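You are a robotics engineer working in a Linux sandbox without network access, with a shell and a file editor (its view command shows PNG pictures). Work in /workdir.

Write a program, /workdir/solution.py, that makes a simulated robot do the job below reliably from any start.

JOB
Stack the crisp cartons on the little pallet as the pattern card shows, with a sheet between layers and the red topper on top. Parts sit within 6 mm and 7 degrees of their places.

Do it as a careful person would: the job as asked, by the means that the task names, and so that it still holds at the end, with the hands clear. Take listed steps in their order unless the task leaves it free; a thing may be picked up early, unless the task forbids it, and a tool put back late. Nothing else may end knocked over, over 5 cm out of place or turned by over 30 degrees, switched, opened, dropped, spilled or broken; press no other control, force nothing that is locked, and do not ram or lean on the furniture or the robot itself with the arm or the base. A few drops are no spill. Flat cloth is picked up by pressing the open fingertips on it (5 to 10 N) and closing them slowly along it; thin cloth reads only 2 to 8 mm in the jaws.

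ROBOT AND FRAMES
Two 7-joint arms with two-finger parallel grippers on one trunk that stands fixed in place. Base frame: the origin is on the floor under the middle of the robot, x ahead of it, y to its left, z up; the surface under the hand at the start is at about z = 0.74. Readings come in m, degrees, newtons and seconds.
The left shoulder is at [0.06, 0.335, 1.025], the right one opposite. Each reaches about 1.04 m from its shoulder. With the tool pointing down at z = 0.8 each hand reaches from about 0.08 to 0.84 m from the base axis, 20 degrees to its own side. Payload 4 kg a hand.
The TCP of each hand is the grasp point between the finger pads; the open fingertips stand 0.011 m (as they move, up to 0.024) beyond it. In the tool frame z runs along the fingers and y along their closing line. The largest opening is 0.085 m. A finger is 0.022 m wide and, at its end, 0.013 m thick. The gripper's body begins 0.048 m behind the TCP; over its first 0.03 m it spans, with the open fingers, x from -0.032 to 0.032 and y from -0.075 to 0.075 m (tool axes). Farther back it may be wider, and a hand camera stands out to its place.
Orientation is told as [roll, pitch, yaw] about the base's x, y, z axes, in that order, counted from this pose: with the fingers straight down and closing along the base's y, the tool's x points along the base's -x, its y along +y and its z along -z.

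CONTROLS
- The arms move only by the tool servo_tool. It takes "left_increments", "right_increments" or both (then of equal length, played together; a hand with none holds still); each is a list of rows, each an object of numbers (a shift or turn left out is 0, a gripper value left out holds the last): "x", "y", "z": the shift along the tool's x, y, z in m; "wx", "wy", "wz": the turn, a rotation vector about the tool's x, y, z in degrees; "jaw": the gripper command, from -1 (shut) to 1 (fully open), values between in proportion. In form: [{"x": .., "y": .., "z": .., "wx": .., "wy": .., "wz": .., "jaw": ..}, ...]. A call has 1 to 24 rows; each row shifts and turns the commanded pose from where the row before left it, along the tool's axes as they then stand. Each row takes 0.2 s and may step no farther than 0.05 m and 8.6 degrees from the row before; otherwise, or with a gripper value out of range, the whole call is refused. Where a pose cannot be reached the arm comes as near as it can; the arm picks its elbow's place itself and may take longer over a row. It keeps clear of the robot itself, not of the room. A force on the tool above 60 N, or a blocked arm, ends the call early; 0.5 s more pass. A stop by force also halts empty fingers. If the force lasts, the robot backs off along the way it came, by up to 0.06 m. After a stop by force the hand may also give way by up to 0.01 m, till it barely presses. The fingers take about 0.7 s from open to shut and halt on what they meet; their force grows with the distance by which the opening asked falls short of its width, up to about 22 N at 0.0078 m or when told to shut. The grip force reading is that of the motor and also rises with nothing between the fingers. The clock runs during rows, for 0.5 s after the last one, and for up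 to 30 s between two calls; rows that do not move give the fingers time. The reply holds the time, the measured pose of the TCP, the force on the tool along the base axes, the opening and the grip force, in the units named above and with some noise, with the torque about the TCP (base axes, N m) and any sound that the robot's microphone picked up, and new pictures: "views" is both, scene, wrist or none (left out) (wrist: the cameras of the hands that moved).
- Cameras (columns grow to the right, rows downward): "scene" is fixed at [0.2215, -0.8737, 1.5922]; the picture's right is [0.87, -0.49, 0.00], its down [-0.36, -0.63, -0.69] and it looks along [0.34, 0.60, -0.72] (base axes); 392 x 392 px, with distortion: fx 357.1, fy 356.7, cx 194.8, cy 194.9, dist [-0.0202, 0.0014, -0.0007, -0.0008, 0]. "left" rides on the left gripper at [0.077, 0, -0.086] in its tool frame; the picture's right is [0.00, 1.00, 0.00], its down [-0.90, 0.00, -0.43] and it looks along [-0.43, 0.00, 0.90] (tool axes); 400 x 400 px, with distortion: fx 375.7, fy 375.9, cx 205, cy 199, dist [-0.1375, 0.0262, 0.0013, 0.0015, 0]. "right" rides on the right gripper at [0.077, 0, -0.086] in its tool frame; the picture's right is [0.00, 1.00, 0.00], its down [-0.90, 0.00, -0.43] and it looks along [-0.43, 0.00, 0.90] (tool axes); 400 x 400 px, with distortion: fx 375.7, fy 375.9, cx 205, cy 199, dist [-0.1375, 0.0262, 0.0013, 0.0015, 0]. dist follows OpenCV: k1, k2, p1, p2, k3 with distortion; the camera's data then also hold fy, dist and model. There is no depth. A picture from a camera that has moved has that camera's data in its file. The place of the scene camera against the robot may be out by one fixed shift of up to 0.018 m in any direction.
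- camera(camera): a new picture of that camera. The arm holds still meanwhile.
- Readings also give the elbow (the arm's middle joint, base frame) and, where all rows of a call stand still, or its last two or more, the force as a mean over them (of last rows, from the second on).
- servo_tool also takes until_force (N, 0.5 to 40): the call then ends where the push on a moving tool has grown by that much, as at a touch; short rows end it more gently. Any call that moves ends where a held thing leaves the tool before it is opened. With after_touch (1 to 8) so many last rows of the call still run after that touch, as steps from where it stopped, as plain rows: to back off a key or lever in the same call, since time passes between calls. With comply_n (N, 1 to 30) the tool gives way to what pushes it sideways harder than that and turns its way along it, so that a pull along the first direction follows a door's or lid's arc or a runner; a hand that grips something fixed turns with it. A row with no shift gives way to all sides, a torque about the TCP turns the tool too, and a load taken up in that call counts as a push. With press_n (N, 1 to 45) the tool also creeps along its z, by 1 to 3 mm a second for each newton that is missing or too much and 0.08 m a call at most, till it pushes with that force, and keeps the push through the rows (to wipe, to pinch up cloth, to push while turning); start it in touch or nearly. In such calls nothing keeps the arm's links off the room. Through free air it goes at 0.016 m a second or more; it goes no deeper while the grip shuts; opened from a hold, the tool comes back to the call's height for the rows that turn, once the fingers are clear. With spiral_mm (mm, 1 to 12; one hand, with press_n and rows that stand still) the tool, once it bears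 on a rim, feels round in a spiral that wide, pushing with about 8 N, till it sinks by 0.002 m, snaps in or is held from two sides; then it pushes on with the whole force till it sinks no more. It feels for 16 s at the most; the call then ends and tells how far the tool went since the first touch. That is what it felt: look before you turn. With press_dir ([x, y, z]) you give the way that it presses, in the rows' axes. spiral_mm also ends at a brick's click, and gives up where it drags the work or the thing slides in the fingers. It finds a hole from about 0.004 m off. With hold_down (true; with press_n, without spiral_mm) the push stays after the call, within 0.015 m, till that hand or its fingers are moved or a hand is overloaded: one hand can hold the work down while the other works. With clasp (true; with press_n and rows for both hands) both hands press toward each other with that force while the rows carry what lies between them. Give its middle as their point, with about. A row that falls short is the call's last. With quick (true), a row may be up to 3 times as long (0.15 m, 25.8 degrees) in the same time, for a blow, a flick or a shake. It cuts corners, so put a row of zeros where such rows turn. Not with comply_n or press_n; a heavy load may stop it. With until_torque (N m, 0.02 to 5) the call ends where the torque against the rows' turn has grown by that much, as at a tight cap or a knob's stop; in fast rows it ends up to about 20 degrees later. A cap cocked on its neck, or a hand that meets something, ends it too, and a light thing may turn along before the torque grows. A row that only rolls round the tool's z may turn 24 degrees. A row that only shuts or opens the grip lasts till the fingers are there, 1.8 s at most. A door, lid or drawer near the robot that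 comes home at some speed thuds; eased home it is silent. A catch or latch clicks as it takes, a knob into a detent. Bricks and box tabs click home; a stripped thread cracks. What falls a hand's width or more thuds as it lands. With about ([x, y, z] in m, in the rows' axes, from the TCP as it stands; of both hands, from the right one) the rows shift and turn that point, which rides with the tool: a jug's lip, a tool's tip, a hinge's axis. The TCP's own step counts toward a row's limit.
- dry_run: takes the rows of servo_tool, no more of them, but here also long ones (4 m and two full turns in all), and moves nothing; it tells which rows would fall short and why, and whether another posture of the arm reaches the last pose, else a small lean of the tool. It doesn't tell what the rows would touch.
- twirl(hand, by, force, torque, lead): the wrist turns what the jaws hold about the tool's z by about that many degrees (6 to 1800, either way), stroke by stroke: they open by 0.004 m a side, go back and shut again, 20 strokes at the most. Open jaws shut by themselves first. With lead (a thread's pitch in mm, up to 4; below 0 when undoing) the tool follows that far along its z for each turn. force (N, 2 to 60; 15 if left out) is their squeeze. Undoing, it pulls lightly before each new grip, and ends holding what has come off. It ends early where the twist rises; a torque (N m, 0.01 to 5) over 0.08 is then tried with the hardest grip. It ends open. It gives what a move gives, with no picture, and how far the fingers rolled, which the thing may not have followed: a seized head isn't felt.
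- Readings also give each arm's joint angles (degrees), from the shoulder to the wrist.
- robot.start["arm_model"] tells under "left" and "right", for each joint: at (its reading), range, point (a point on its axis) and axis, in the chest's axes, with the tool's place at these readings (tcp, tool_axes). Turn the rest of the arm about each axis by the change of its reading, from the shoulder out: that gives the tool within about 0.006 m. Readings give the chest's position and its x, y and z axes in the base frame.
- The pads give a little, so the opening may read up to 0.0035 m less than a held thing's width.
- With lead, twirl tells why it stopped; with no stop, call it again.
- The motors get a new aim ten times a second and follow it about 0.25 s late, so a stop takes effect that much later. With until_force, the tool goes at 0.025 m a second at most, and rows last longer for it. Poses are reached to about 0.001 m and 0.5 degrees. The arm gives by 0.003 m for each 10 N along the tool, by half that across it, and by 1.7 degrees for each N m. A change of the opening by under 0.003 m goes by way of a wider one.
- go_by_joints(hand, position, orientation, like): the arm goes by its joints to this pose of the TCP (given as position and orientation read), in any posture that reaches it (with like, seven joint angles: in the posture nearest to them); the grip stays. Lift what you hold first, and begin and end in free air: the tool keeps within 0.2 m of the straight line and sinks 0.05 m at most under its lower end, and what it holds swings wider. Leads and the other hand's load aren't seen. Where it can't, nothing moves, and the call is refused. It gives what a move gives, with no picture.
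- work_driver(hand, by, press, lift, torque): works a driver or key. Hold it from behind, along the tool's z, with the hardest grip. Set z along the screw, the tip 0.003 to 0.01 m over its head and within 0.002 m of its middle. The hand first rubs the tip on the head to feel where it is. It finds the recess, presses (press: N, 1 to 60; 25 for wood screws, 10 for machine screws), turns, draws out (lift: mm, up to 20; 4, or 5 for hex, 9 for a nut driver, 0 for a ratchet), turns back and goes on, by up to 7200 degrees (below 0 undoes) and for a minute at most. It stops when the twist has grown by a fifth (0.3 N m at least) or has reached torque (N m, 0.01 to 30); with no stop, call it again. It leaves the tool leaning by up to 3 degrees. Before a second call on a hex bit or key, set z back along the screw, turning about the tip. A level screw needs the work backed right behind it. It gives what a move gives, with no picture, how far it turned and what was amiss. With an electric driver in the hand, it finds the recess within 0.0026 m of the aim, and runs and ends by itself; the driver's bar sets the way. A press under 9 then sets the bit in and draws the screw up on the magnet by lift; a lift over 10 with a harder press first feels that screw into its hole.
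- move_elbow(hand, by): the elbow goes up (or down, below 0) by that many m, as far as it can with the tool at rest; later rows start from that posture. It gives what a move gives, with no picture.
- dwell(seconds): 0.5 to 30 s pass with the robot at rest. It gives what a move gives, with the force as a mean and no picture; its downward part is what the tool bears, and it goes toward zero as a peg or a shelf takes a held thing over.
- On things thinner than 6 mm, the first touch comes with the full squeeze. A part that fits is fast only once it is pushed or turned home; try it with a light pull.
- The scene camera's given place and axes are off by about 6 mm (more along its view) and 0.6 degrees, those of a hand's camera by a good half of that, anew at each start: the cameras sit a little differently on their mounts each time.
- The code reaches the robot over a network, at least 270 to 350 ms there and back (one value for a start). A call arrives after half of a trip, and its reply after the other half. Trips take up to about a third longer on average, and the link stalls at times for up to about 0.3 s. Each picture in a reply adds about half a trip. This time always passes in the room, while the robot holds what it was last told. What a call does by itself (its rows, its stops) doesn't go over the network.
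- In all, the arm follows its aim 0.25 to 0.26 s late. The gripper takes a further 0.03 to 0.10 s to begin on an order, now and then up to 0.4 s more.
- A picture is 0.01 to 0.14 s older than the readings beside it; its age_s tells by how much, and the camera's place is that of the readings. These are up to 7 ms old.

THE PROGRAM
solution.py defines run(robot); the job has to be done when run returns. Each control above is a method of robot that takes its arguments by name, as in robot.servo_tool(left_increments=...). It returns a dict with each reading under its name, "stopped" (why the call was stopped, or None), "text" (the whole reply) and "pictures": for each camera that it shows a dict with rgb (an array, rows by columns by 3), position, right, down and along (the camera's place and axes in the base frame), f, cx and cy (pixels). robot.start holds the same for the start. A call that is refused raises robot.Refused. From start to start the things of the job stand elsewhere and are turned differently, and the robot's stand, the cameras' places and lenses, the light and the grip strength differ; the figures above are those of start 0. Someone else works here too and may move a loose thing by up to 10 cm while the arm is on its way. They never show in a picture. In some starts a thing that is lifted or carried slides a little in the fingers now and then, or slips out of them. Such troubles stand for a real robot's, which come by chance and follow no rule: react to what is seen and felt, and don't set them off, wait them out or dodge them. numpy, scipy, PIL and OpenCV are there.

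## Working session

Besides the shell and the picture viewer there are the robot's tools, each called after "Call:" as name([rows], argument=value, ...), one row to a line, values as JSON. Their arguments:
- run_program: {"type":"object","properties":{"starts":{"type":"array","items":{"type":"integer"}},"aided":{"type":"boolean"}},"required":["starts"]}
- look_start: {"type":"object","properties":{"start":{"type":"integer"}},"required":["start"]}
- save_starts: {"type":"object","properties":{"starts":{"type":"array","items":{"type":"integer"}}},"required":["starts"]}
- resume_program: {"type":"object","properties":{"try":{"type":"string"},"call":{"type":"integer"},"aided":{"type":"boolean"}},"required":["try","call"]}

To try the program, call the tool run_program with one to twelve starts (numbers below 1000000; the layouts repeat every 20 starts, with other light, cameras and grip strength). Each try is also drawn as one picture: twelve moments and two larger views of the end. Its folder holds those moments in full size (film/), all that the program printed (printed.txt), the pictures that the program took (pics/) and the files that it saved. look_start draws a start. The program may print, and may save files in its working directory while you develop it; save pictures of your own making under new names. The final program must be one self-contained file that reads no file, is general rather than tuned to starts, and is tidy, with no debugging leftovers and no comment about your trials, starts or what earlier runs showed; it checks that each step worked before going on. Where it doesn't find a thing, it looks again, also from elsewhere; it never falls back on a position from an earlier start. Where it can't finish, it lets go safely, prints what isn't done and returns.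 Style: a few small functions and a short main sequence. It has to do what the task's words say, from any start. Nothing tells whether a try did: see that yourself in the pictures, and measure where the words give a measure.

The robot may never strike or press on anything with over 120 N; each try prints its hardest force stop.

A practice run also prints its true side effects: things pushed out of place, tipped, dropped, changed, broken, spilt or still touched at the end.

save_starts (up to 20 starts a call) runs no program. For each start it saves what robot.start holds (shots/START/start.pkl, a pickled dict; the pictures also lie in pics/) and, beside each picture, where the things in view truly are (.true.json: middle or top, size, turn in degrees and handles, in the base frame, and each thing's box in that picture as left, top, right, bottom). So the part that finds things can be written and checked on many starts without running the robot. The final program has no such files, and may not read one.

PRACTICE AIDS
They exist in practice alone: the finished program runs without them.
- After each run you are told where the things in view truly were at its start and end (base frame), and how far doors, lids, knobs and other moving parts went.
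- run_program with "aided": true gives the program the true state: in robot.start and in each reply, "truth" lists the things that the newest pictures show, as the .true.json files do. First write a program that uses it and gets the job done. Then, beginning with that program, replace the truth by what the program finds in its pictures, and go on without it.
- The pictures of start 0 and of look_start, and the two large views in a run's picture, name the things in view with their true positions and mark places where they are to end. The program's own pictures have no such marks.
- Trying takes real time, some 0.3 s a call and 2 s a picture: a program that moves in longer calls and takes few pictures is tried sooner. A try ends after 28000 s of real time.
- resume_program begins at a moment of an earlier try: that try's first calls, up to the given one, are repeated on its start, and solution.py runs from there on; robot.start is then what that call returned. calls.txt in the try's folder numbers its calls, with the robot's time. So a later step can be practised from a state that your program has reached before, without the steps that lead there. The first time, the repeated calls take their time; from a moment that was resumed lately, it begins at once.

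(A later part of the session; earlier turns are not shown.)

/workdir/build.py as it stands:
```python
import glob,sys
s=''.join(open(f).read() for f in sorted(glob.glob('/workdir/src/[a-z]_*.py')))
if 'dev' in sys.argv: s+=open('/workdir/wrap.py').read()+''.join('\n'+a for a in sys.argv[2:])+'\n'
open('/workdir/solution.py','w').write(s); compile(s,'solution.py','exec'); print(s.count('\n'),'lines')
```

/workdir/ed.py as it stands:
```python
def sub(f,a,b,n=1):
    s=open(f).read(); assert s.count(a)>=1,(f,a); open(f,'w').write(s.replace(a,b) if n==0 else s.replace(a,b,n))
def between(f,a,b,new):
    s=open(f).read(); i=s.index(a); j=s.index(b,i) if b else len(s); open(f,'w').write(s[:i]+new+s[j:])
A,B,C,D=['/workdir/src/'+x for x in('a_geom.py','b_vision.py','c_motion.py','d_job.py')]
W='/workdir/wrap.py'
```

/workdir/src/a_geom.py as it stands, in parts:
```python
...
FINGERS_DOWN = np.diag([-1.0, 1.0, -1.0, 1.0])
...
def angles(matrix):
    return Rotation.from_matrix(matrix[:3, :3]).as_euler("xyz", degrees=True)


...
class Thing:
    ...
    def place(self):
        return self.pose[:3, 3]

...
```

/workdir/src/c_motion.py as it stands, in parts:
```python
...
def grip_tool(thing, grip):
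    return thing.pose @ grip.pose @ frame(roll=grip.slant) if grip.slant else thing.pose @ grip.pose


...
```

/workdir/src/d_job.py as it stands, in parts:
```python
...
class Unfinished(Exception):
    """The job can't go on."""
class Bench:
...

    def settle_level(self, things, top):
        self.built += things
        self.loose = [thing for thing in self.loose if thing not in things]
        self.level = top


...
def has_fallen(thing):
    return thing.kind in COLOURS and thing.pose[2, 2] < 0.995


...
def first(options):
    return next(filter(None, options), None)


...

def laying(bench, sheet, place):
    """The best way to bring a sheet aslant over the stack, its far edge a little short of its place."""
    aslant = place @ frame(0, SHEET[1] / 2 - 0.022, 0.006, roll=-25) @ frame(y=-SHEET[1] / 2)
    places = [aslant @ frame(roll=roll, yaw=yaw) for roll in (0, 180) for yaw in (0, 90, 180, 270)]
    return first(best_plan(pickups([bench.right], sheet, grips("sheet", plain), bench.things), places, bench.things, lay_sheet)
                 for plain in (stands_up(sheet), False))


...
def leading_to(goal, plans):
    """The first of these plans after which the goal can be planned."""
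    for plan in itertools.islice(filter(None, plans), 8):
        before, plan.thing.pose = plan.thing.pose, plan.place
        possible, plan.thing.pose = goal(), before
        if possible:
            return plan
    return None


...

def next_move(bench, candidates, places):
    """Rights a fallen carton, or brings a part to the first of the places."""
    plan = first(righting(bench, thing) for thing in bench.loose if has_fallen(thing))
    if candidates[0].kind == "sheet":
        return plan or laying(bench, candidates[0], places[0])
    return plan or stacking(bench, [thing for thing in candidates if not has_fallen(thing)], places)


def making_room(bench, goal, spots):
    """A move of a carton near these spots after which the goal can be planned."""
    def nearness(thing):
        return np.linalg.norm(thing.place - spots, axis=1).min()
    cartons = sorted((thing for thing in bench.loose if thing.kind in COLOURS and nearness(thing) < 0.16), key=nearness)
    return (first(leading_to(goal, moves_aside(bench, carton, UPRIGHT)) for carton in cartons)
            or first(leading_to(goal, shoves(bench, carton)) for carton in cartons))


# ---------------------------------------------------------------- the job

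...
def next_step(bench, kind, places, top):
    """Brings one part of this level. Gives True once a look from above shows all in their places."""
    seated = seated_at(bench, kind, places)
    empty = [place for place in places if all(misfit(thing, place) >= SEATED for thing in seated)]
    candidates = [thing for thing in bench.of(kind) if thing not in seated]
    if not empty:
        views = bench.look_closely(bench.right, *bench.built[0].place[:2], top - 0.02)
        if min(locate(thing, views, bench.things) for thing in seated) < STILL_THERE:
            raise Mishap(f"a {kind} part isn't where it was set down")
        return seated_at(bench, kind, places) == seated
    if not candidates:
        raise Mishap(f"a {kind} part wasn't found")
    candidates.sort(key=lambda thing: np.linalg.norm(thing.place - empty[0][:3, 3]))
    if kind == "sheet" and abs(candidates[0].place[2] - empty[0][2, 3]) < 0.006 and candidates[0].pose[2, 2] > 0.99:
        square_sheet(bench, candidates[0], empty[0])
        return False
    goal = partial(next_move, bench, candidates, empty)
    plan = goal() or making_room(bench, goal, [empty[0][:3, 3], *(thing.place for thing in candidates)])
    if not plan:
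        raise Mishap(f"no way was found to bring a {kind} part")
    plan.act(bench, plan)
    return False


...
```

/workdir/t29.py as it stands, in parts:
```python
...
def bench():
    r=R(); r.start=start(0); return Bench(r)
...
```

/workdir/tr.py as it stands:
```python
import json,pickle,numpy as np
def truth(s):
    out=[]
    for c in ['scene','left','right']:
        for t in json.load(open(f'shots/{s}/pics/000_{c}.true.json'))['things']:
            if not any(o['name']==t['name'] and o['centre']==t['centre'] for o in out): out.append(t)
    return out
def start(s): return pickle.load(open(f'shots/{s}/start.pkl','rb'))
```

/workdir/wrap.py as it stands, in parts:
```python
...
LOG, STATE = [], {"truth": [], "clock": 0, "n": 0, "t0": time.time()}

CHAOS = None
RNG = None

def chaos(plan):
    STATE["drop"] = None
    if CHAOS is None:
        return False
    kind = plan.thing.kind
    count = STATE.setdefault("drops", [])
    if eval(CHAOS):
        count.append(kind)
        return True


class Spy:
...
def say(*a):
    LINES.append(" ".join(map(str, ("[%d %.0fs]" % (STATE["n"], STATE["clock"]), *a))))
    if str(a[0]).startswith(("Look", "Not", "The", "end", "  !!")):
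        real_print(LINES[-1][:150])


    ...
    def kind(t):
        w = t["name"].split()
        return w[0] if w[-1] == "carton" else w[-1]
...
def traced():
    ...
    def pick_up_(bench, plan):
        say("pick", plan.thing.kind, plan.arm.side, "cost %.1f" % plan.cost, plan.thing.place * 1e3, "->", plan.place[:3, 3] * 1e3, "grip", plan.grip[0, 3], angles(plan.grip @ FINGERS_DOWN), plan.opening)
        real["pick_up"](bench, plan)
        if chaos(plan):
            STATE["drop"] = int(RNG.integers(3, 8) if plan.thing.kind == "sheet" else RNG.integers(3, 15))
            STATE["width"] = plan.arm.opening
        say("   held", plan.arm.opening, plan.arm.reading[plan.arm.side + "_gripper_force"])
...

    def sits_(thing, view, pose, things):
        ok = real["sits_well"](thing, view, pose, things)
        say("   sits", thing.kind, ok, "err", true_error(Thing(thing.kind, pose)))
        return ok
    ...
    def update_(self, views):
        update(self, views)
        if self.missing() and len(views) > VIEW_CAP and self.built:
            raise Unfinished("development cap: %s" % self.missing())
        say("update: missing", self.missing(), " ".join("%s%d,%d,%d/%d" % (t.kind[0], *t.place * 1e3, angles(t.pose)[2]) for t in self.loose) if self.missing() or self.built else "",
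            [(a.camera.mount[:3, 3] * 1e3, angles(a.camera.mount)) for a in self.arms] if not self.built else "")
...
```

View /workdir/v/m.png

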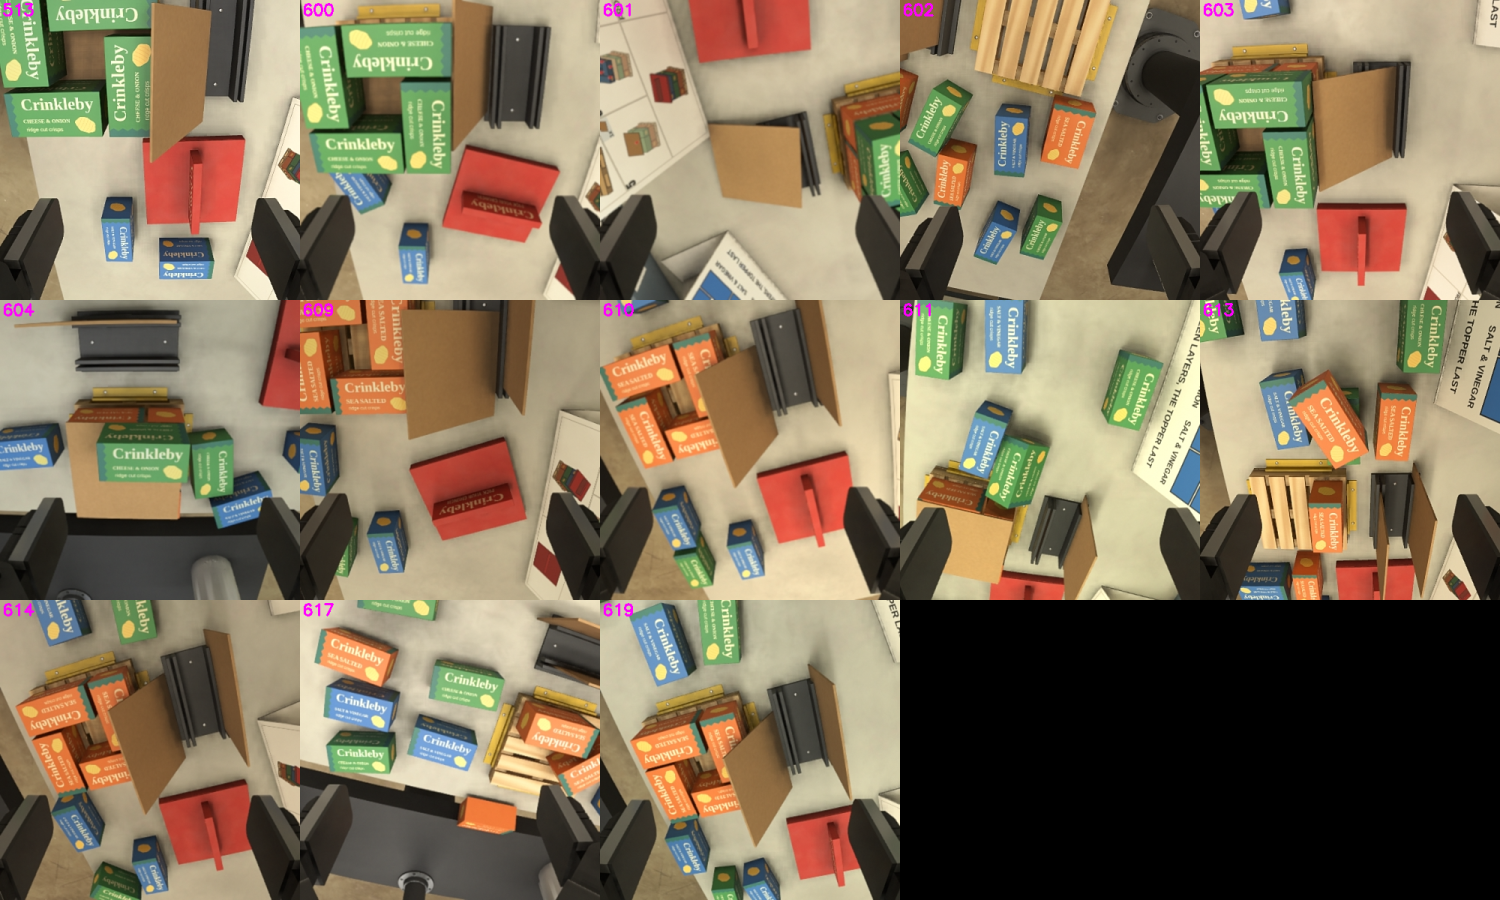

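```bash
cd /workdir && cat > e5.py <<'EOF'
from ed import *
between(D,'def next_move(','def making_room','')
sub(D,'islice(filter(None, plans), 8)','islice(filter(None, plans), 6)')
sub(D,'''# ---------------------------------------------------------------- the job''','''def next_move(bench, candidates, places):
    """Rights a fallen carton, or else brings a part to the first of the places; makes room if need be."""
    goals = [(partial(righting, bench, thing), [thing.place]) for thing in bench.loose if has_fallen(thing)]
    standing = [thing for thing in candidates if not has_fallen(thing)]
    bring = laying if candidates[0].kind == "sheet" else stacking
    goals.append((partial(bring, bench, standing, places), [places[0][:3, 3], *(thing.place for thing in standing)]))
    return first(goal() or making_room(bench, goal, spots) for goal, spots in goals)


# ---------------------------------------------------------------- the job''')
sub(D,'''def laying(bench, sheet, place):
    """The best way to bring a sheet aslant over the stack, its far edge a little short of its place."""
    aslant = place @''','''def laying(bench, sheets, places):
    """The best way to bring the first sheet aslant over the stack, its far edge a little short of its place."""
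    sheet = sheets[0]
    aslant = places[0] @''')
sub(D,'''    goal = partial(next_move, bench, candidates, empty)
    plan = goal() or making_room(bench, goal, [empty[0][:3, 3], *(thing.place for thing in candidates)])
''','''    plan = next_move(bench, candidates, empty)
''')
sub(W,'''"grip", plan.grip[0, 3], angles(plan.grip @ FINGERS_DOWN), plan.opening)''','''plan.act.__name__, "grip", plan.grip.cost, plan.grip.slant, angles(grip_tool(plan.thing, plan.grip) @ FINGERS_DOWN), angles(plan.place @ plan.grip.pose @ FINGERS_DOWN), plan.opening)''')
sub(W,'''    def sits_(thing, view, pose, things):
        ok = real["sits_well"](thing, view, pose, things)
''','''    def shove_(bench, plan):
        say("shove", plan.thing.kind, plan.arm.side, plan.thing.place * 1e3, "->", plan.place[:3, 3] * 1e3)
        real["shove"](bench, plan)
    shove_.__name__ = "shove"
    g["shove"] = shove_

    def move_(bench, candidates, places):
        t0 = time.time()
        LOG.append((STATE["n"], "state", dict(built=[(t.kind, t.pose) for t in bench.built], loose=[(t.kind, t.pose) for t in bench.loose], level=bench.level), None))
        plan = real["next_move"](bench, candidates, places)
        say("planned in %.0f s" % (time.time() - t0))
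        return plan
    g["next_move"] = move_

    def sits_(plan, things):
        ok = real["sits_well"](plan, things)
        thing, pose = plan.thing, plan.arm.taken[1]
''')
sub(W,'''"%s%d,%d,%d/%d" % (t.kind[0], *t.place * 1e3, angles(t.pose)[2])''','''"%s%d,%d,%d/%d%s" % (t.kind[0], *t.place * 1e3, angles(t.pose)[2], "" if t.pose[2, 2] > .999 else "T%d" % np.degrees(np.arccos(t.pose[2, 2])))''')
sub(W,'''        level(self, things, top)
''','''        level(self, things, top)
        if eval(STOP):
            raise Unfinished("development stop")
''')
sub(W,"CHAOS = None\n","CHAOS, STOP = None, 'False'\n")
sub(W,"    if eval(CHAOS):","    if plan.act.__name__ != 'set_aside' and eval(CHAOS):")
for f in ('t3.py','t29.py'):
    s=open(f).read()
    import re
    s=re.sub(r' +goal=partial\(next_move,b,c,(\w+)\)\n( +)p=goal\(\).*\n',r'\2p=next_move(b,c,\1)\n',s); open(f,'w').write(s)
EOF
python3 e5.py; python3 t29.py 600 602 604 610 614 2>&1 | head -24; python3 build.py dev 'CHAOS = "kind not in count and (kind == \"sheet\" or kind == \"orange\")"' 'STOP = "things[0].kind == \"sheet\""' 'MAX_MISHAPS = 6' 'VIEW_CAP = 30'
```

```text
600 sheet 30s 
     sR17.7l c0.0 sl0 op0.015 room0.006 [  41.  -58. -127.]>[-67.  10. 157.]@[ 0.47 -0.17  0.95]
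602 orange 13s 
     oR8.5l-set_aside c0.0 sl0 op0.085 room0.003 [  0.  43. -88.]>[ -0. -45. -90.]@[ 0.59 -0.41  0.79] 
     oR7.0l-set_aside c0.0 sl0 op0.074 room0.012 [ -0.  45. 180.]>[  0. -45.  90.]@[ 0.59 -0.41  0.77] 
     oL0.7 c0.0 sl0 op0.074 room0.012 [ 0.  0. 89.]>[ 0.  0. 90.]@[ 0.52 -0.03  0.81]
604 green 30s 
     bL2.9sl-set_aside c0.7 sl0 op0.066 room0.008 [ -0.  25. 110.]>[  0.  25. 180.]@[0.55 0.04 0.77] 
     gL10.1l-set_aside c0.0 sl0 op0.074 room0.004 [  -6.   65. -178.]>[  0. -25. 180.]@[0.49 0.14 0.79] 
     gL8.2l-set_aside c0.0 sl0 op0.074 room0.012 [  0.  45. -90.]>[  0. -45.   0.]@[ 0.31 -0.36  0.77] 
     gR1.3 c0.0 sl0 op0.074 room0.011 [  0.   0. -88.]>[  0.   0. 180.]@[ 0.34 -0.21  0.87]
610 sheet 22s 
     sR8.8l c0.0 sl0 op0.020 room0.007 [ 27.  -0. -90.]>[-65.   0. 180.]@[ 0.42 -0.17  0.88]
614 sheet 16s 
     sR9.3l c0.0 sl0 op0.020 room0.006 [ 27.  -0. -90.]>[-65.   0. 180.]@[ 0.42 -0.22  0.88]
1189 green 0s 
     gR3.7s c0.7 sl0 op0.054 room0.002 [  0.   0. 103.]>[  0.   0. 180.]@[ 0.45 -0.06  0.87]
1189 green 15s 
     gR2.8-shove c0.0 sl0 op0.027 room0.004 [ 0.  0. 95.]>[ 0.  0. 95.]@[ 0.36 -0.4   0.77] 
     gR1.5s c0.7 sl0 op0.074 room0.012 [ 0.  0. 95.]>[  0.   0. 180.]@[ 0.45 -0.06  0.87]
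1189 green 19s 
     gR2.1-shove c0.0 sl0 op0.035 room0.006 [ 0.  0. 95.]>[ 0.  0. 95.]@[ 0.36 -0.51  0.76] 
     gR7.7sl-set_aside c0.7 sl0 op0.085 room0.009 [  0. -45.  95.]>[  0.  45. 180.]@[0.54 0.09 0.79] 
     gL7.8l-set_aside c0.0 sl0 op0.074 room0.012 [  0.  45. -90.]>[  0. -45. -90.]@[0.54 0.09 0.77] 
1560 lines
```

Call:
run_program(starts=[700,702,703,704,709,711,714,719], aided=true)

```text
start 700: the program ran to its end; ended at 894 s after 341 calls; force stops 0; side effects: none; picture: runs/016_start700/film.png
truly, at the start (base frame, m): orange crisp carton middle [0.377, 0.033, 0.773], turned -95.0 degrees; orange crisp carton middle [0.486, -0.341, 0.773], turned -89.0 degrees; orange crisp carton middle [0.542, 0.16, 0.773], turned -88.0 degrees; orange crisp carton middle [0.683, 0.047, 0.773], turned -87.0 degrees; tier sheet middle [0.615, -0.18, 0.825], turned -90.0 degrees; green crisp carton middle [0.395, 0.206, 0.773], turned -101.0 degrees; green crisp carton middle [0.561, 0.021, 0.773], turned -85.0 degrees; green crisp carton middle [0.373, -0.51, 0.773], turned -92.0 degrees; green crisp carton middle [0.638, 0.196, 0.773], turned -89.0 degrees; tier sheet middle [0.675, -0.14, 0.825], turned -90.0 degrees; blue crisp carton middle [0.466, 0.03, 0.773], turned -110.0 degrees; blue crisp carton middle [0.391, -0.324, 0.773], turned 116.0 degrees; blue crisp carton middle [0.473, 0.17, 0.773], turned -90.0 degrees; blue crisp carton middle [0.474, -0.504, 0.773], turned -91.0 degrees; display topper middle [0.633, -0.383, 0.775], turned -15.0 degrees; display pallet middle [0.47, -0.16, 0.756], turned -90.0 degrees
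truly, at the end (base frame, m): orange crisp carton middle [0.525, -0.132, 0.805], turned -90.0 degrees; orange crisp carton middle [0.498, -0.214, 0.805], turned 0.0 degrees; orange crisp carton middle [0.414, -0.186, 0.805], turned -90.0 degrees; orange crisp carton middle [0.442, -0.104, 0.805], turned 180.0 degrees; tier sheet middle [0.469, -0.16, 0.839], turned 180.0 degrees; green crisp carton middle [0.395, 0.206, 0.773], turned -101.0 degrees; green crisp carton middle [0.561, 0.021, 0.773], turned -85.0 degrees; green crisp carton middle [0.373, -0.51, 0.773], turned -92.0 degrees; green crisp carton middle [0.638, 0.196, 0.773], turned -89.0 degrees; tier sheet middle [0.675, -0.14, 0.825], turned -90.0 degrees; blue crisp carton middle [0.465, 0.03, 0.773], turned -110.0 degrees; blue crisp carton middle [0.391, -0.324, 0.773], turned 116.0 degrees; blue crisp carton middle [0.473, 0.17, 0.773], turned -90.0 degrees; blue crisp carton middle [0.474, -0.504, 0.773], turned -91.0 degrees; display topper middle [0.633, -0.383, 0.775], turned -15.0 degrees
[49 171s]   !! test drop in row 4
[60 196s] Looking again: the orange part has slid far in the fingers
[156 418s] Looking again: the orange part wasn't gripped as meant
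[212 558s] Looking again: the orange part isn't where it was
[273 713s]   !! right stopped in row 6 (right hand): the held thing left the tool; the commanded pose is now the measured one None [0.6005, -0.1999, 1
[273 713s] Looking again: the sheet part left the fingers
[274 715s]   !! test drop in row 1
[340 889s] Not done: development stop
[341 894s] end, real 1199

start 702: the program ran to its end; ended at 760 s after 286 calls; force stops 0; side effects: none; picture: runs/016_start702/film.png
truly, at the start (base frame, m): orange crisp carton middle [0.387, 0.147, 0.773], turned -86.0 degrees; orange crisp carton middle [0.464, -0.266, 0.773], turned -99.0 degrees; orange crisp carton middle [0.558, 0.264, 0.773], turned -91.0 degrees; orange crisp carton middle [0.688, 0.111, 0.773], turned -99.0 degrees; tier sheet middle [0.615, -0.08, 0.825], turned -90.0 degrees; green crisp carton middle [0.382, 0.296, 0.773], turned -96.0 degrees; green crisp carton middle [0.597, 0.116, 0.773], turned -109.0 degrees; green crisp carton middle [0.37, -0.414, 0.773], turned -88.0 degrees; green crisp carton middle [0.664, 0.269, 0.773], turned -62.0 degrees; tier sheet middle [0.675, -0.04, 0.825], turned -90.0 degrees; blue crisp carton middle [0.473, 0.124, 0.773], turned -81.0 degrees; blue crisp carton middle [0.371, -0.253, 0.773], turned -88.0 degrees; blue crisp carton middle [0.464, 0.335, 0.773], turned -103.0 degrees; blue crisp carton middle [0.475, -0.418, 0.773], turned -80.0 degrees; display topper middle [0.642, -0.31, 0.775], turned -62.0 degrees; display pallet middle [0.47, -0.06, 0.756], turned -90.0 degrees
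truly, at the end (base frame, m): orange crisp carton middle [0.416, -0.087, 0.805], turned -90.0 degrees; orange crisp carton middle [0.441, -0.006, 0.805], turned -180.0 degrees; orange crisp carton middle [0.525, -0.032, 0.805], turned -90.0 degrees; orange crisp carton middle [0.499, -0.115, 0.805], turned 1.0 degrees; tier sheet middle [0.47, -0.061, 0.839], turned -180.0 degrees; green crisp carton middle [0.382, 0.296, 0.773], turned -96.0 degrees; green crisp carton middle [0.597, 0.116, 0.773], turned -109.0 degrees; green crisp carton middle [0.37, -0.414, 0.773], turned -88.0 degrees; green crisp carton middle [0.666, 0.269, 0.773], turned -64.0 degrees; tier sheet middle [0.675, -0.04, 0.825], turned -90.0 degrees; blue crisp carton middle [0.473, 0.124, 0.773], turned -81.0 degrees; blue crisp carton middle [0.371, -0.253, 0.773], turned -88.0 degrees; blue crisp carton middle [0.464, 0.335, 0.773], turned -103.0 degrees; blue crisp carton middle [0.475, -0.418, 0.773], turned -80.0 degrees; display topper middle [0.642, -0.31, 0.775], turned -62.0 degrees
[49 183s]   !! test drop in row 4
[50 186s]   !! left None thud [0.5672, 0.186, 0.9153] 0.0713
[59 202s] Looking again: the orange part has slid far in the fingers
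[209 539s]   !! test drop in row 0
[210 541s]   !! right None thud [0.5823, -0.104, 1.075] 0.025
[222 567s] Looking again: the sheet isn't on the stack
[285 755s] Not done: development stop
[286 760s] end, real 1072

start 703: the program ran to its end; ended at 899 s after 353 calls; force stops 0; side effects: none; picture: runs/016_start703/film.png
truly, at the start (base frame, m): orange crisp carton middle [0.326, -0.032, 0.773], turned -56.0 degrees; orange crisp carton middle [0.416, -0.4, 0.773], turned -82.0 degrees; orange crisp carton middle [0.496, 0.183, 0.773], turned -92.0 degrees; orange crisp carton middle [0.62, -0.018, 0.773], turned -83.0 degrees; tier sheet middle [0.565, -0.23, 0.825], turned -90.0 degrees; green crisp carton middle [0.343, 0.103, 0.773], turned -104.0 degrees; green crisp carton middle [0.511, 0.024, 0.773], turned -77.0 degrees; green crisp carton middle [0.347, -0.543, 0.773], turned -95.0 degrees; green crisp carton middle [0.611, 0.161, 0.773], turned -110.0 degrees; tier sheet middle [0.625, -0.19, 0.825], turned -90.0 degrees; blue crisp carton middle [0.427, -0.013, 0.773], turned -83.0 degrees; blue crisp carton middle [0.325, -0.386, 0.773], turned -86.0 degrees; blue crisp carton middle [0.425, 0.124, 0.773], turned -93.0 degrees; blue crisp carton middle [0.426, -0.579, 0.773], turned -84.0 degrees; display topper middle [0.563, -0.489, 0.775], turned -91.0 degrees; display pallet middle [0.42, -0.21, 0.756], turned -90.0 degrees
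truly, at the end (base frame, m): orange crisp carton middle [0.471, -0.181, 0.805], turned -89.0 degrees; orange crisp carton middle [0.392, -0.156, 0.805], turned 0.0 degrees; orange crisp carton middle [0.365, -0.238, 0.805], turned -90.0 degrees; orange crisp carton middle [0.445, -0.266, 0.805], turned -179.0 degrees; tier sheet middle [0.421, -0.212, 0.839], turned 180.0 degrees; green crisp carton middle [0.343, 0.103, 0.773], turned -104.0 degrees; green crisp carton middle [0.511, 0.024, 0.773], turned -77.0 degrees; green crisp carton middle [0.347, -0.543, 0.773], turned -95.0 degrees; green crisp carton middle [0.611, 0.161, 0.773], turned -110.0 degrees; tier sheet middle [0.625, -0.19, 0.825], turned -90.0 degrees; blue crisp carton middle [0.427, -0.013, 0.773], turned -83.0 degrees; blue crisp carton middle [0.325, -0.386, 0.773], turned -86.0 degrees; blue crisp carton middle [0.425, 0.124, 0.773], turned -93.0 degrees; blue crisp carton middle [0.426, -0.579, 0.773], turned -84.0 degrees; display topper middle [0.563, -0.49, 0.775], turned -91.0 degrees
[46 162s]   !! test drop in row 9
[47 165s]   !! right None thud [0.4494, -0.3308, 0.9178] 0.0712
[57 187s] Looking again: the orange part isn't where it was set down
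[206 515s]   !! test drop in row 4
[246 599s] Looking again: the sheet isn't on the stack
[285 701s] Looking again: the sheet isn't on the stack
[352 893s] Not done: development stop
[353 899s] end, real 1232

start 704: the program ran to its end; ended at 1063 s after 353 calls; force stops 0; side effects: none; picture: runs/016_start704/film.png
truly, at the start (base frame, m): orange crisp carton middle [0.299, 0.028, 0.773], turned -89.0 degrees; orange crisp carton middle [0.378, -0.357, 0.773], turned -78.0 degrees; orange crisp carton middle [0.454, 0.161, 0.773], turned -73.0 degrees; orange crisp carton middle [0.564, 0.025, 0.773], turned -82.0 degrees; tier sheet middle [0.515, -0.18, 0.825], turned -90.0 degrees; green crisp carton middle [0.279, 0.202, 0.773], turned -88.0 degrees; green crisp carton middle [0.48, 0.017, 0.773], turned -92.0 degrees; green crisp carton middle [0.286, -0.504, 0.773], turned -102.0 degrees; green crisp carton middle [0.567, 0.205, 0.773], turned -73.0 degrees; tier sheet middle [0.575, -0.14, 0.825], turned -90.0 degrees; blue crisp carton middle [0.385, 0.014, 0.773], turned -85.0 degrees; blue crisp carton middle [0.282, -0.352, 0.773], turned -72.0 degrees; blue crisp carton middle [0.366, 0.206, 0.773], turned -81.0 degrees; blue crisp carton middle [0.378, -0.485, 0.773], turned -88.0 degrees; display topper middle [0.529, -0.465, 0.775], turned -95.0 degrees; display pallet middle [0.37, -0.16, 0.756], turned -90.0 degrees
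truly, at the end (base frame, m): orange crisp carton middle [0.299, 0.028, 0.773], turned -89.0 degrees; orange crisp carton middle [0.425, -0.133, 0.805], turned 90.0 degrees; orange crisp carton middle [0.419, -0.359, 0.786], turned 179.0 degrees; orange crisp carton middle [0.564, 0.025, 0.773], turned -82.0 degrees; tier sheet middle [0.515, -0.18, 0.825], turned -90.0 degrees; green crisp carton middle [0.279, 0.202, 0.773], turned -88.0 degrees; green crisp carton middle [0.482, 0.017, 0.773], turned -90.0 degrees; green crisp carton middle [0.286, -0.504, 0.773], turned -102.0 degrees; green crisp carton middle [0.567, 0.205, 0.773], turned -73.0 degrees; tier sheet middle [0.575, -0.14, 0.825], turned -90.0 degrees; blue crisp carton middle [0.381, 0.013, 0.773], turned -82.0 degrees; blue crisp carton middle [0.282, -0.352, 0.773], turned -72.0 degrees; blue crisp carton middle [0.366, 0.206, 0.773], turned -81.0 degrees; blue crisp carton middle [0.378, -0.485, 0.773], turned -88.0 degrees; display topper middle [0.531, -0.465, 0.775], turned -96.0 degrees; blue taster pack middle [0.37, 0.88, 0.756], turned 1.0 degrees
[49 176s]   !! test drop in row 8
[60 202s] Looking again: the orange part isn't where it was set down
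[132 396s] Looking again: the orange part isn't where it was set down
[175 528s] Looking again: the orange part isn't where it was set down
[220 662s] Looking again: the orange part isn't where it was set down
[262 791s] Looking again: the orange part isn't where it was set down
[307 926s] Looking again: the orange part isn't where it was set down
[352 1058s] Looking again: the orange part isn't where it was set down
[352 1058s] Not done: development cap
[353 1063s] end, real 1664

start 709: the program ran to its end; ended at 569 s after 217 calls; force stops 0; side effects: none; picture: runs/016_start709/film.png
truly, at the start (base frame, m): orange crisp carton middle [0.342, 0.074, 0.773], turned -97.0 degrees; orange crisp carton middle [0.415, -0.287, 0.773], turned -90.0 degrees; orange crisp carton middle [0.494, 0.258, 0.773], turned -94.0 degrees; orange crisp carton middle [0.631, 0.091, 0.773], turned -79.0 degrees; tier sheet middle [0.565, -0.13, 0.825], turned -90.0 degrees; green crisp carton middle [0.348, 0.256, 0.773], turned -87.0 degrees; green crisp carton middle [0.5, 0.099, 0.773], turned -93.0 degrees; green crisp carton middle [0.323, -0.487, 0.773], turned -102.0 degrees; green crisp carton middle [0.604, 0.266, 0.773], turned -14.0 degrees; tier sheet middle [0.625, -0.09, 0.825], turned -90.0 degrees; blue crisp carton middle [0.423, 0.08, 0.773], turned -89.0 degrees; blue crisp carton middle [0.318, -0.289, 0.773], turned -96.0 degrees; blue crisp carton middle [0.423, 0.22, 0.773], turned -90.0 degrees; blue crisp carton middle [0.425, -0.473, 0.773], turned -85.0 degrees; display topper middle [0.583, -0.371, 0.775], turned 19.0 degrees; display pallet middle [0.42, -0.11, 0.756], turned -90.0 degrees
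truly, at the end (base frame, m): orange crisp carton middle [0.391, -0.055, 0.805], turned -180.0 degrees; orange crisp carton middle [0.475, -0.082, 0.805], turned -90.0 degrees; orange crisp carton middle [0.449, -0.164, 0.805], turned 0.0 degrees; orange crisp carton middle [0.366, -0.137, 0.805], turned 90.0 degrees; tier sheet middle [0.599, -0.135, 0.849], turned -90.0 degrees; green crisp carton middle [0.348, 0.256, 0.773], turned -87.0 degrees; green crisp carton middle [0.5, 0.099, 0.773], turned -93.0 degrees; green crisp carton middle [0.323, -0.487, 0.773], turned -102.0 degrees; green crisp carton middle [0.604, 0.266, 0.773], turned -14.0 degrees; tier sheet middle [0.627, -0.09, 0.825], turned -90.0 degrees; blue crisp carton middle [0.423, 0.08, 0.773], turned -89.0 degrees; blue crisp carton middle [0.318, -0.289, 0.773], turned -96.0 degrees; blue crisp carton middle [0.423, 0.22, 0.773], turned -90.0 degrees; blue crisp carton middle [0.425, -0.473, 0.773], turned -85.0 degrees; display topper middle [0.583, -0.371, 0.775], turned 19.0 degrees
[49 176s]   !! test drop in row 3
[59 196s] Looking again: the orange part has slid far in the fingers
[200 518s]   !! test drop in row 3
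[216 563s] Not done: development stop
[217 569s] end, real 821

start 711: the program ran to its end; ended at 821 s after 298 calls; force stops 0; side effects: none; picture: runs/016_start711/film.png
truly, at the start (base frame, m): orange crisp carton middle [0.386, 0.014, 0.773], turned -108.0 degrees; orange crisp carton middle [0.472, -0.353, 0.773], turned -106.0 degrees; orange crisp carton middle [0.558, 0.177, 0.773], turned -84.0 degrees; orange crisp carton middle [0.644, 0.023, 0.773], turned -101.0 degrees; tier sheet middle [0.615, -0.18, 0.825], turned -90.0 degrees; green crisp carton middle [0.384, 0.16, 0.773], turned -86.0 degrees; green crisp carton middle [0.563, 0.037, 0.773], turned -96.0 degrees; green crisp carton middle [0.4, -0.543, 0.773], turned -94.0 degrees; green crisp carton middle [0.674, 0.157, 0.773], turned -88.0 degrees; tier sheet middle [0.675, -0.14, 0.825], turned -90.0 degrees; blue crisp carton middle [0.476, 0.018, 0.773], turned -98.0 degrees; blue crisp carton middle [0.379, -0.334, 0.773], turned -93.0 degrees; blue crisp carton middle [0.477, 0.189, 0.773], turned -79.0 degrees; blue crisp carton middle [0.477, -0.536, 0.773], turned -91.0 degrees; display topper middle [0.627, -0.396, 0.775], turned -85.0 degrees; display pallet middle [0.47, -0.16, 0.756], turned -90.0 degrees
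truly, at the end (base frame, m): orange crisp carton middle [0.497, -0.215, 0.805], turned 180.0 degrees; orange crisp carton middle [0.524, -0.133, 0.805], turned -90.0 degrees; orange crisp carton middle [0.415, -0.187, 0.805], turned -90.0 degrees; orange crisp carton middle [0.442, -0.105, 0.805], turned 0.0 degrees; tier sheet middle [0.47, -0.161, 0.839], turned 180.0 degrees; green crisp carton middle [0.384, 0.16, 0.773], turned -86.0 degrees; green crisp carton middle [0.563, 0.037, 0.773], turned -96.0 degrees; green crisp carton middle [0.4, -0.543, 0.773], turned -94.0 degrees; green crisp carton middle [0.674, 0.157, 0.773], turned -88.0 degrees; tier sheet middle [0.675, -0.14, 0.825], turned -90.0 degrees; blue crisp carton middle [0.476, 0.018, 0.773], turned -98.0 degrees; blue crisp carton middle [0.378, -0.334, 0.773], turned -93.0 degrees; blue crisp carton middle [0.477, 0.189, 0.773], turned -79.0 degrees; blue crisp carton middle [0.477, -0.536, 0.773], turned -91.0 degrees; display topper middle [0.627, -0.396, 0.775], turned -85.0 degrees
[46 165s]   !! test drop in row 9
[47 169s]   !! right None thud [0.5231, -0.1604, 0.9183] 0.0713
[57 189s] Looking again: the orange part isn't where it was set down
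[197 519s]   !! test drop in row 0
[198 521s]   !! right None thud [0.5793, -0.2055, 1.0766] 0.0248
[208 547s] Looking again: the sheet isn't on the stack
[297 816s] Not done: development stop
[298 821s] end, real 1200

start 714: the program ran to its end; ended at 991 s after 362 calls; force stops 0; side effects: none; picture: runs/016_start714/film.png
truly, at the start (base frame, m): orange crisp carton middle [0.32, -0.01, 0.773], turned -97.0 degrees; orange crisp carton middle [0.419, -0.412, 0.773], turned 83.0 degrees; orange crisp carton middle [0.506, 0.123, 0.773], turned -82.0 degrees; orange crisp carton middle [0.617, -0.006, 0.773], turned -71.0 degrees; tier sheet middle [0.565, -0.23, 0.825], turned -90.0 degrees; green crisp carton middle [0.344, 0.139, 0.773], turned -89.0 degrees; green crisp carton middle [0.532, -0.048, 0.773], turned -94.0 degrees; green crisp carton middle [0.328, -0.589, 0.773], turned -45.0 degrees; green crisp carton middle [0.634, 0.14, 0.773], turned -100.0 degrees; tier sheet middle [0.625, -0.19, 0.825], turned -90.0 degrees; blue crisp carton middle [0.432, -0.019, 0.773], turned -89.0 degrees; blue crisp carton middle [0.323, -0.383, 0.773], turned -84.0 degrees; blue crisp carton middle [0.431, 0.166, 0.773], turned -91.0 degrees; blue crisp carton middle [0.423, -0.54, 0.773], turned -90.0 degrees; display topper middle [0.565, -0.482, 0.775], turned -90.0 degrees; display pallet middle [0.42, -0.21, 0.756], turned -90.0 degrees
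truly, at the end (base frame, m): orange crisp carton middle [0.365, -0.235, 0.805], turned -90.0 degrees; orange crisp carton middle [0.391, -0.154, 0.805], turned -180.0 degrees; orange crisp carton middle [0.447, -0.264, 0.805], turned -180.0 degrees; orange crisp carton middle [0.474, -0.183, 0.805], turned -90.0 degrees; tier sheet middle [0.508, -0.242, 0.832], turned -90.0 degrees; green crisp carton middle [0.344, 0.139, 0.773], turned -89.0 degrees; green crisp carton middle [0.532, -0.048, 0.773], turned -94.0 degrees; green crisp carton middle [0.328, -0.589, 0.773], turned -45.0 degrees; green crisp carton middle [0.634, 0.14, 0.773], turned -100.0 degrees; tier sheet middle [0.625, -0.19, 0.825], turned -90.0 degrees; blue crisp carton middle [0.432, -0.019, 0.773], turned -89.0 degrees; blue crisp carton middle [0.324, -0.383, 0.773], turned -85.0 degrees; blue crisp carton middle [0.431, 0.166, 0.773], turned -91.0 degrees; blue crisp carton middle [0.423, -0.54, 0.773], turned -90.0 degrees; display topper middle [0.565, -0.482, 0.775], turned -90.0 degrees
[48 162s]   !! test drop in row 4
[49 164s]   !! right None thud [0.4346, -0.3863, 0.9176] 0.0713
[60 187s] Looking again: the orange part has slid far in the fingers
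[117 323s] Looking again: the orange part isn't where it was
[244 600s]   !! test drop in row 4
[245 602s]   !! right None thud [0.5499, -0.2493, 1.0897] 0.0249
[258 630s] Looking again: the sheet isn't on the stack
[283 695s] Looking again: no way was found to bring a sheet part
[309 793s] Looking again: no way was found to bring a sheet part
[335 877s] Looking again: no way was found to bring a sheet part
[361 966s] Looking again: no way was found to bring a sheet part
[361 966s] Not done: development cap
[362 991s] end, real 1407

start 719: the program ran to its end; ended at 541 s after 220 calls; force stops 0; side effects: none; picture: runs/016_start719/film.png
truly, at the start (base frame, m): orange crisp carton middle [0.334, -0.068, 0.773], turned -59.0 degrees; orange crisp carton middle [0.416, -0.458, 0.773], turned -88.0 degrees; orange crisp carton middle [0.506, 0.067, 0.773], turned -111.0 degrees; orange crisp carton middle [0.612, -0.066, 0.773], turned -95.0 degrees; tier sheet middle [0.565, -0.28, 0.825], turned -90.0 degrees; green crisp carton middle [0.332, 0.076, 0.773], turned -92.0 degrees; green crisp carton middle [0.511, -0.068, 0.773], turned -102.0 degrees; green crisp carton middle [0.35, -0.609, 0.773], turned -96.0 degrees; green crisp carton middle [0.618, 0.071, 0.773], turned -91.0 degrees; tier sheet middle [0.625, -0.24, 0.825], turned -90.0 degrees; blue crisp carton middle [0.423, -0.07, 0.773], turned -89.0 degrees; blue crisp carton middle [0.317, -0.446, 0.773], turned -91.0 degrees; blue crisp carton middle [0.416, 0.12, 0.773], turned -91.0 degrees; blue crisp carton middle [0.432, -0.607, 0.773], turned -82.0 degrees; display topper middle [0.606, -0.544, 0.775], turned -92.0 degrees; display pallet middle [0.42,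 -0.26, 0.756], turned -90.0 degrees
truly, at the end (base frame, m): orange crisp carton middle [0.394, -0.204, 0.805], turned -180.0 degrees; orange crisp carton middle [0.474, -0.232, 0.805], turned 90.0 degrees; orange crisp carton middle [0.448, -0.313, 0.805], turned -180.0 degrees; orange crisp carton middle [0.365, -0.287, 0.805], turned -90.0 degrees; tier sheet middle [0.561, -0.285, 0.859], turned -90.0 degrees; green crisp carton middle [0.332, 0.076, 0.773], turned -92.0 degrees; green crisp carton middle [0.511, -0.068, 0.773], turned -102.0 degrees; green crisp carton middle [0.35, -0.609, 0.773], turned -96.0 degrees; green crisp carton middle [0.618, 0.071, 0.773], turned -91.0 degrees; tier sheet middle [0.625, -0.24, 0.825], turned -90.0 degrees; blue crisp carton middle [0.423, -0.07, 0.773], turned -89.0 degrees; blue crisp carton middle [0.317, -0.446, 0.773], turned -91.0 degrees; blue crisp carton middle [0.416, 0.12, 0.773], turned -91.0 degrees; blue crisp carton middle [0.432, -0.607, 0.773], turned -82.0 degrees; display topper middle [0.606, -0.544, 0.775], turned -92.0 degrees; blue taster pack middle [0.42, 0.78, 0.756], turned 1.0 degrees
[50 162s]   !! test drop in row 5
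[51 165s]   !! right None thud [0.4337, -0.4239, 0.9175] 0.0718
[61 186s] Looking again: the orange part has slid far in the fingers
[203 491s]   !! test drop in row 3
[219 535s] Not done: development stop
[220 540s] end, real 789
```

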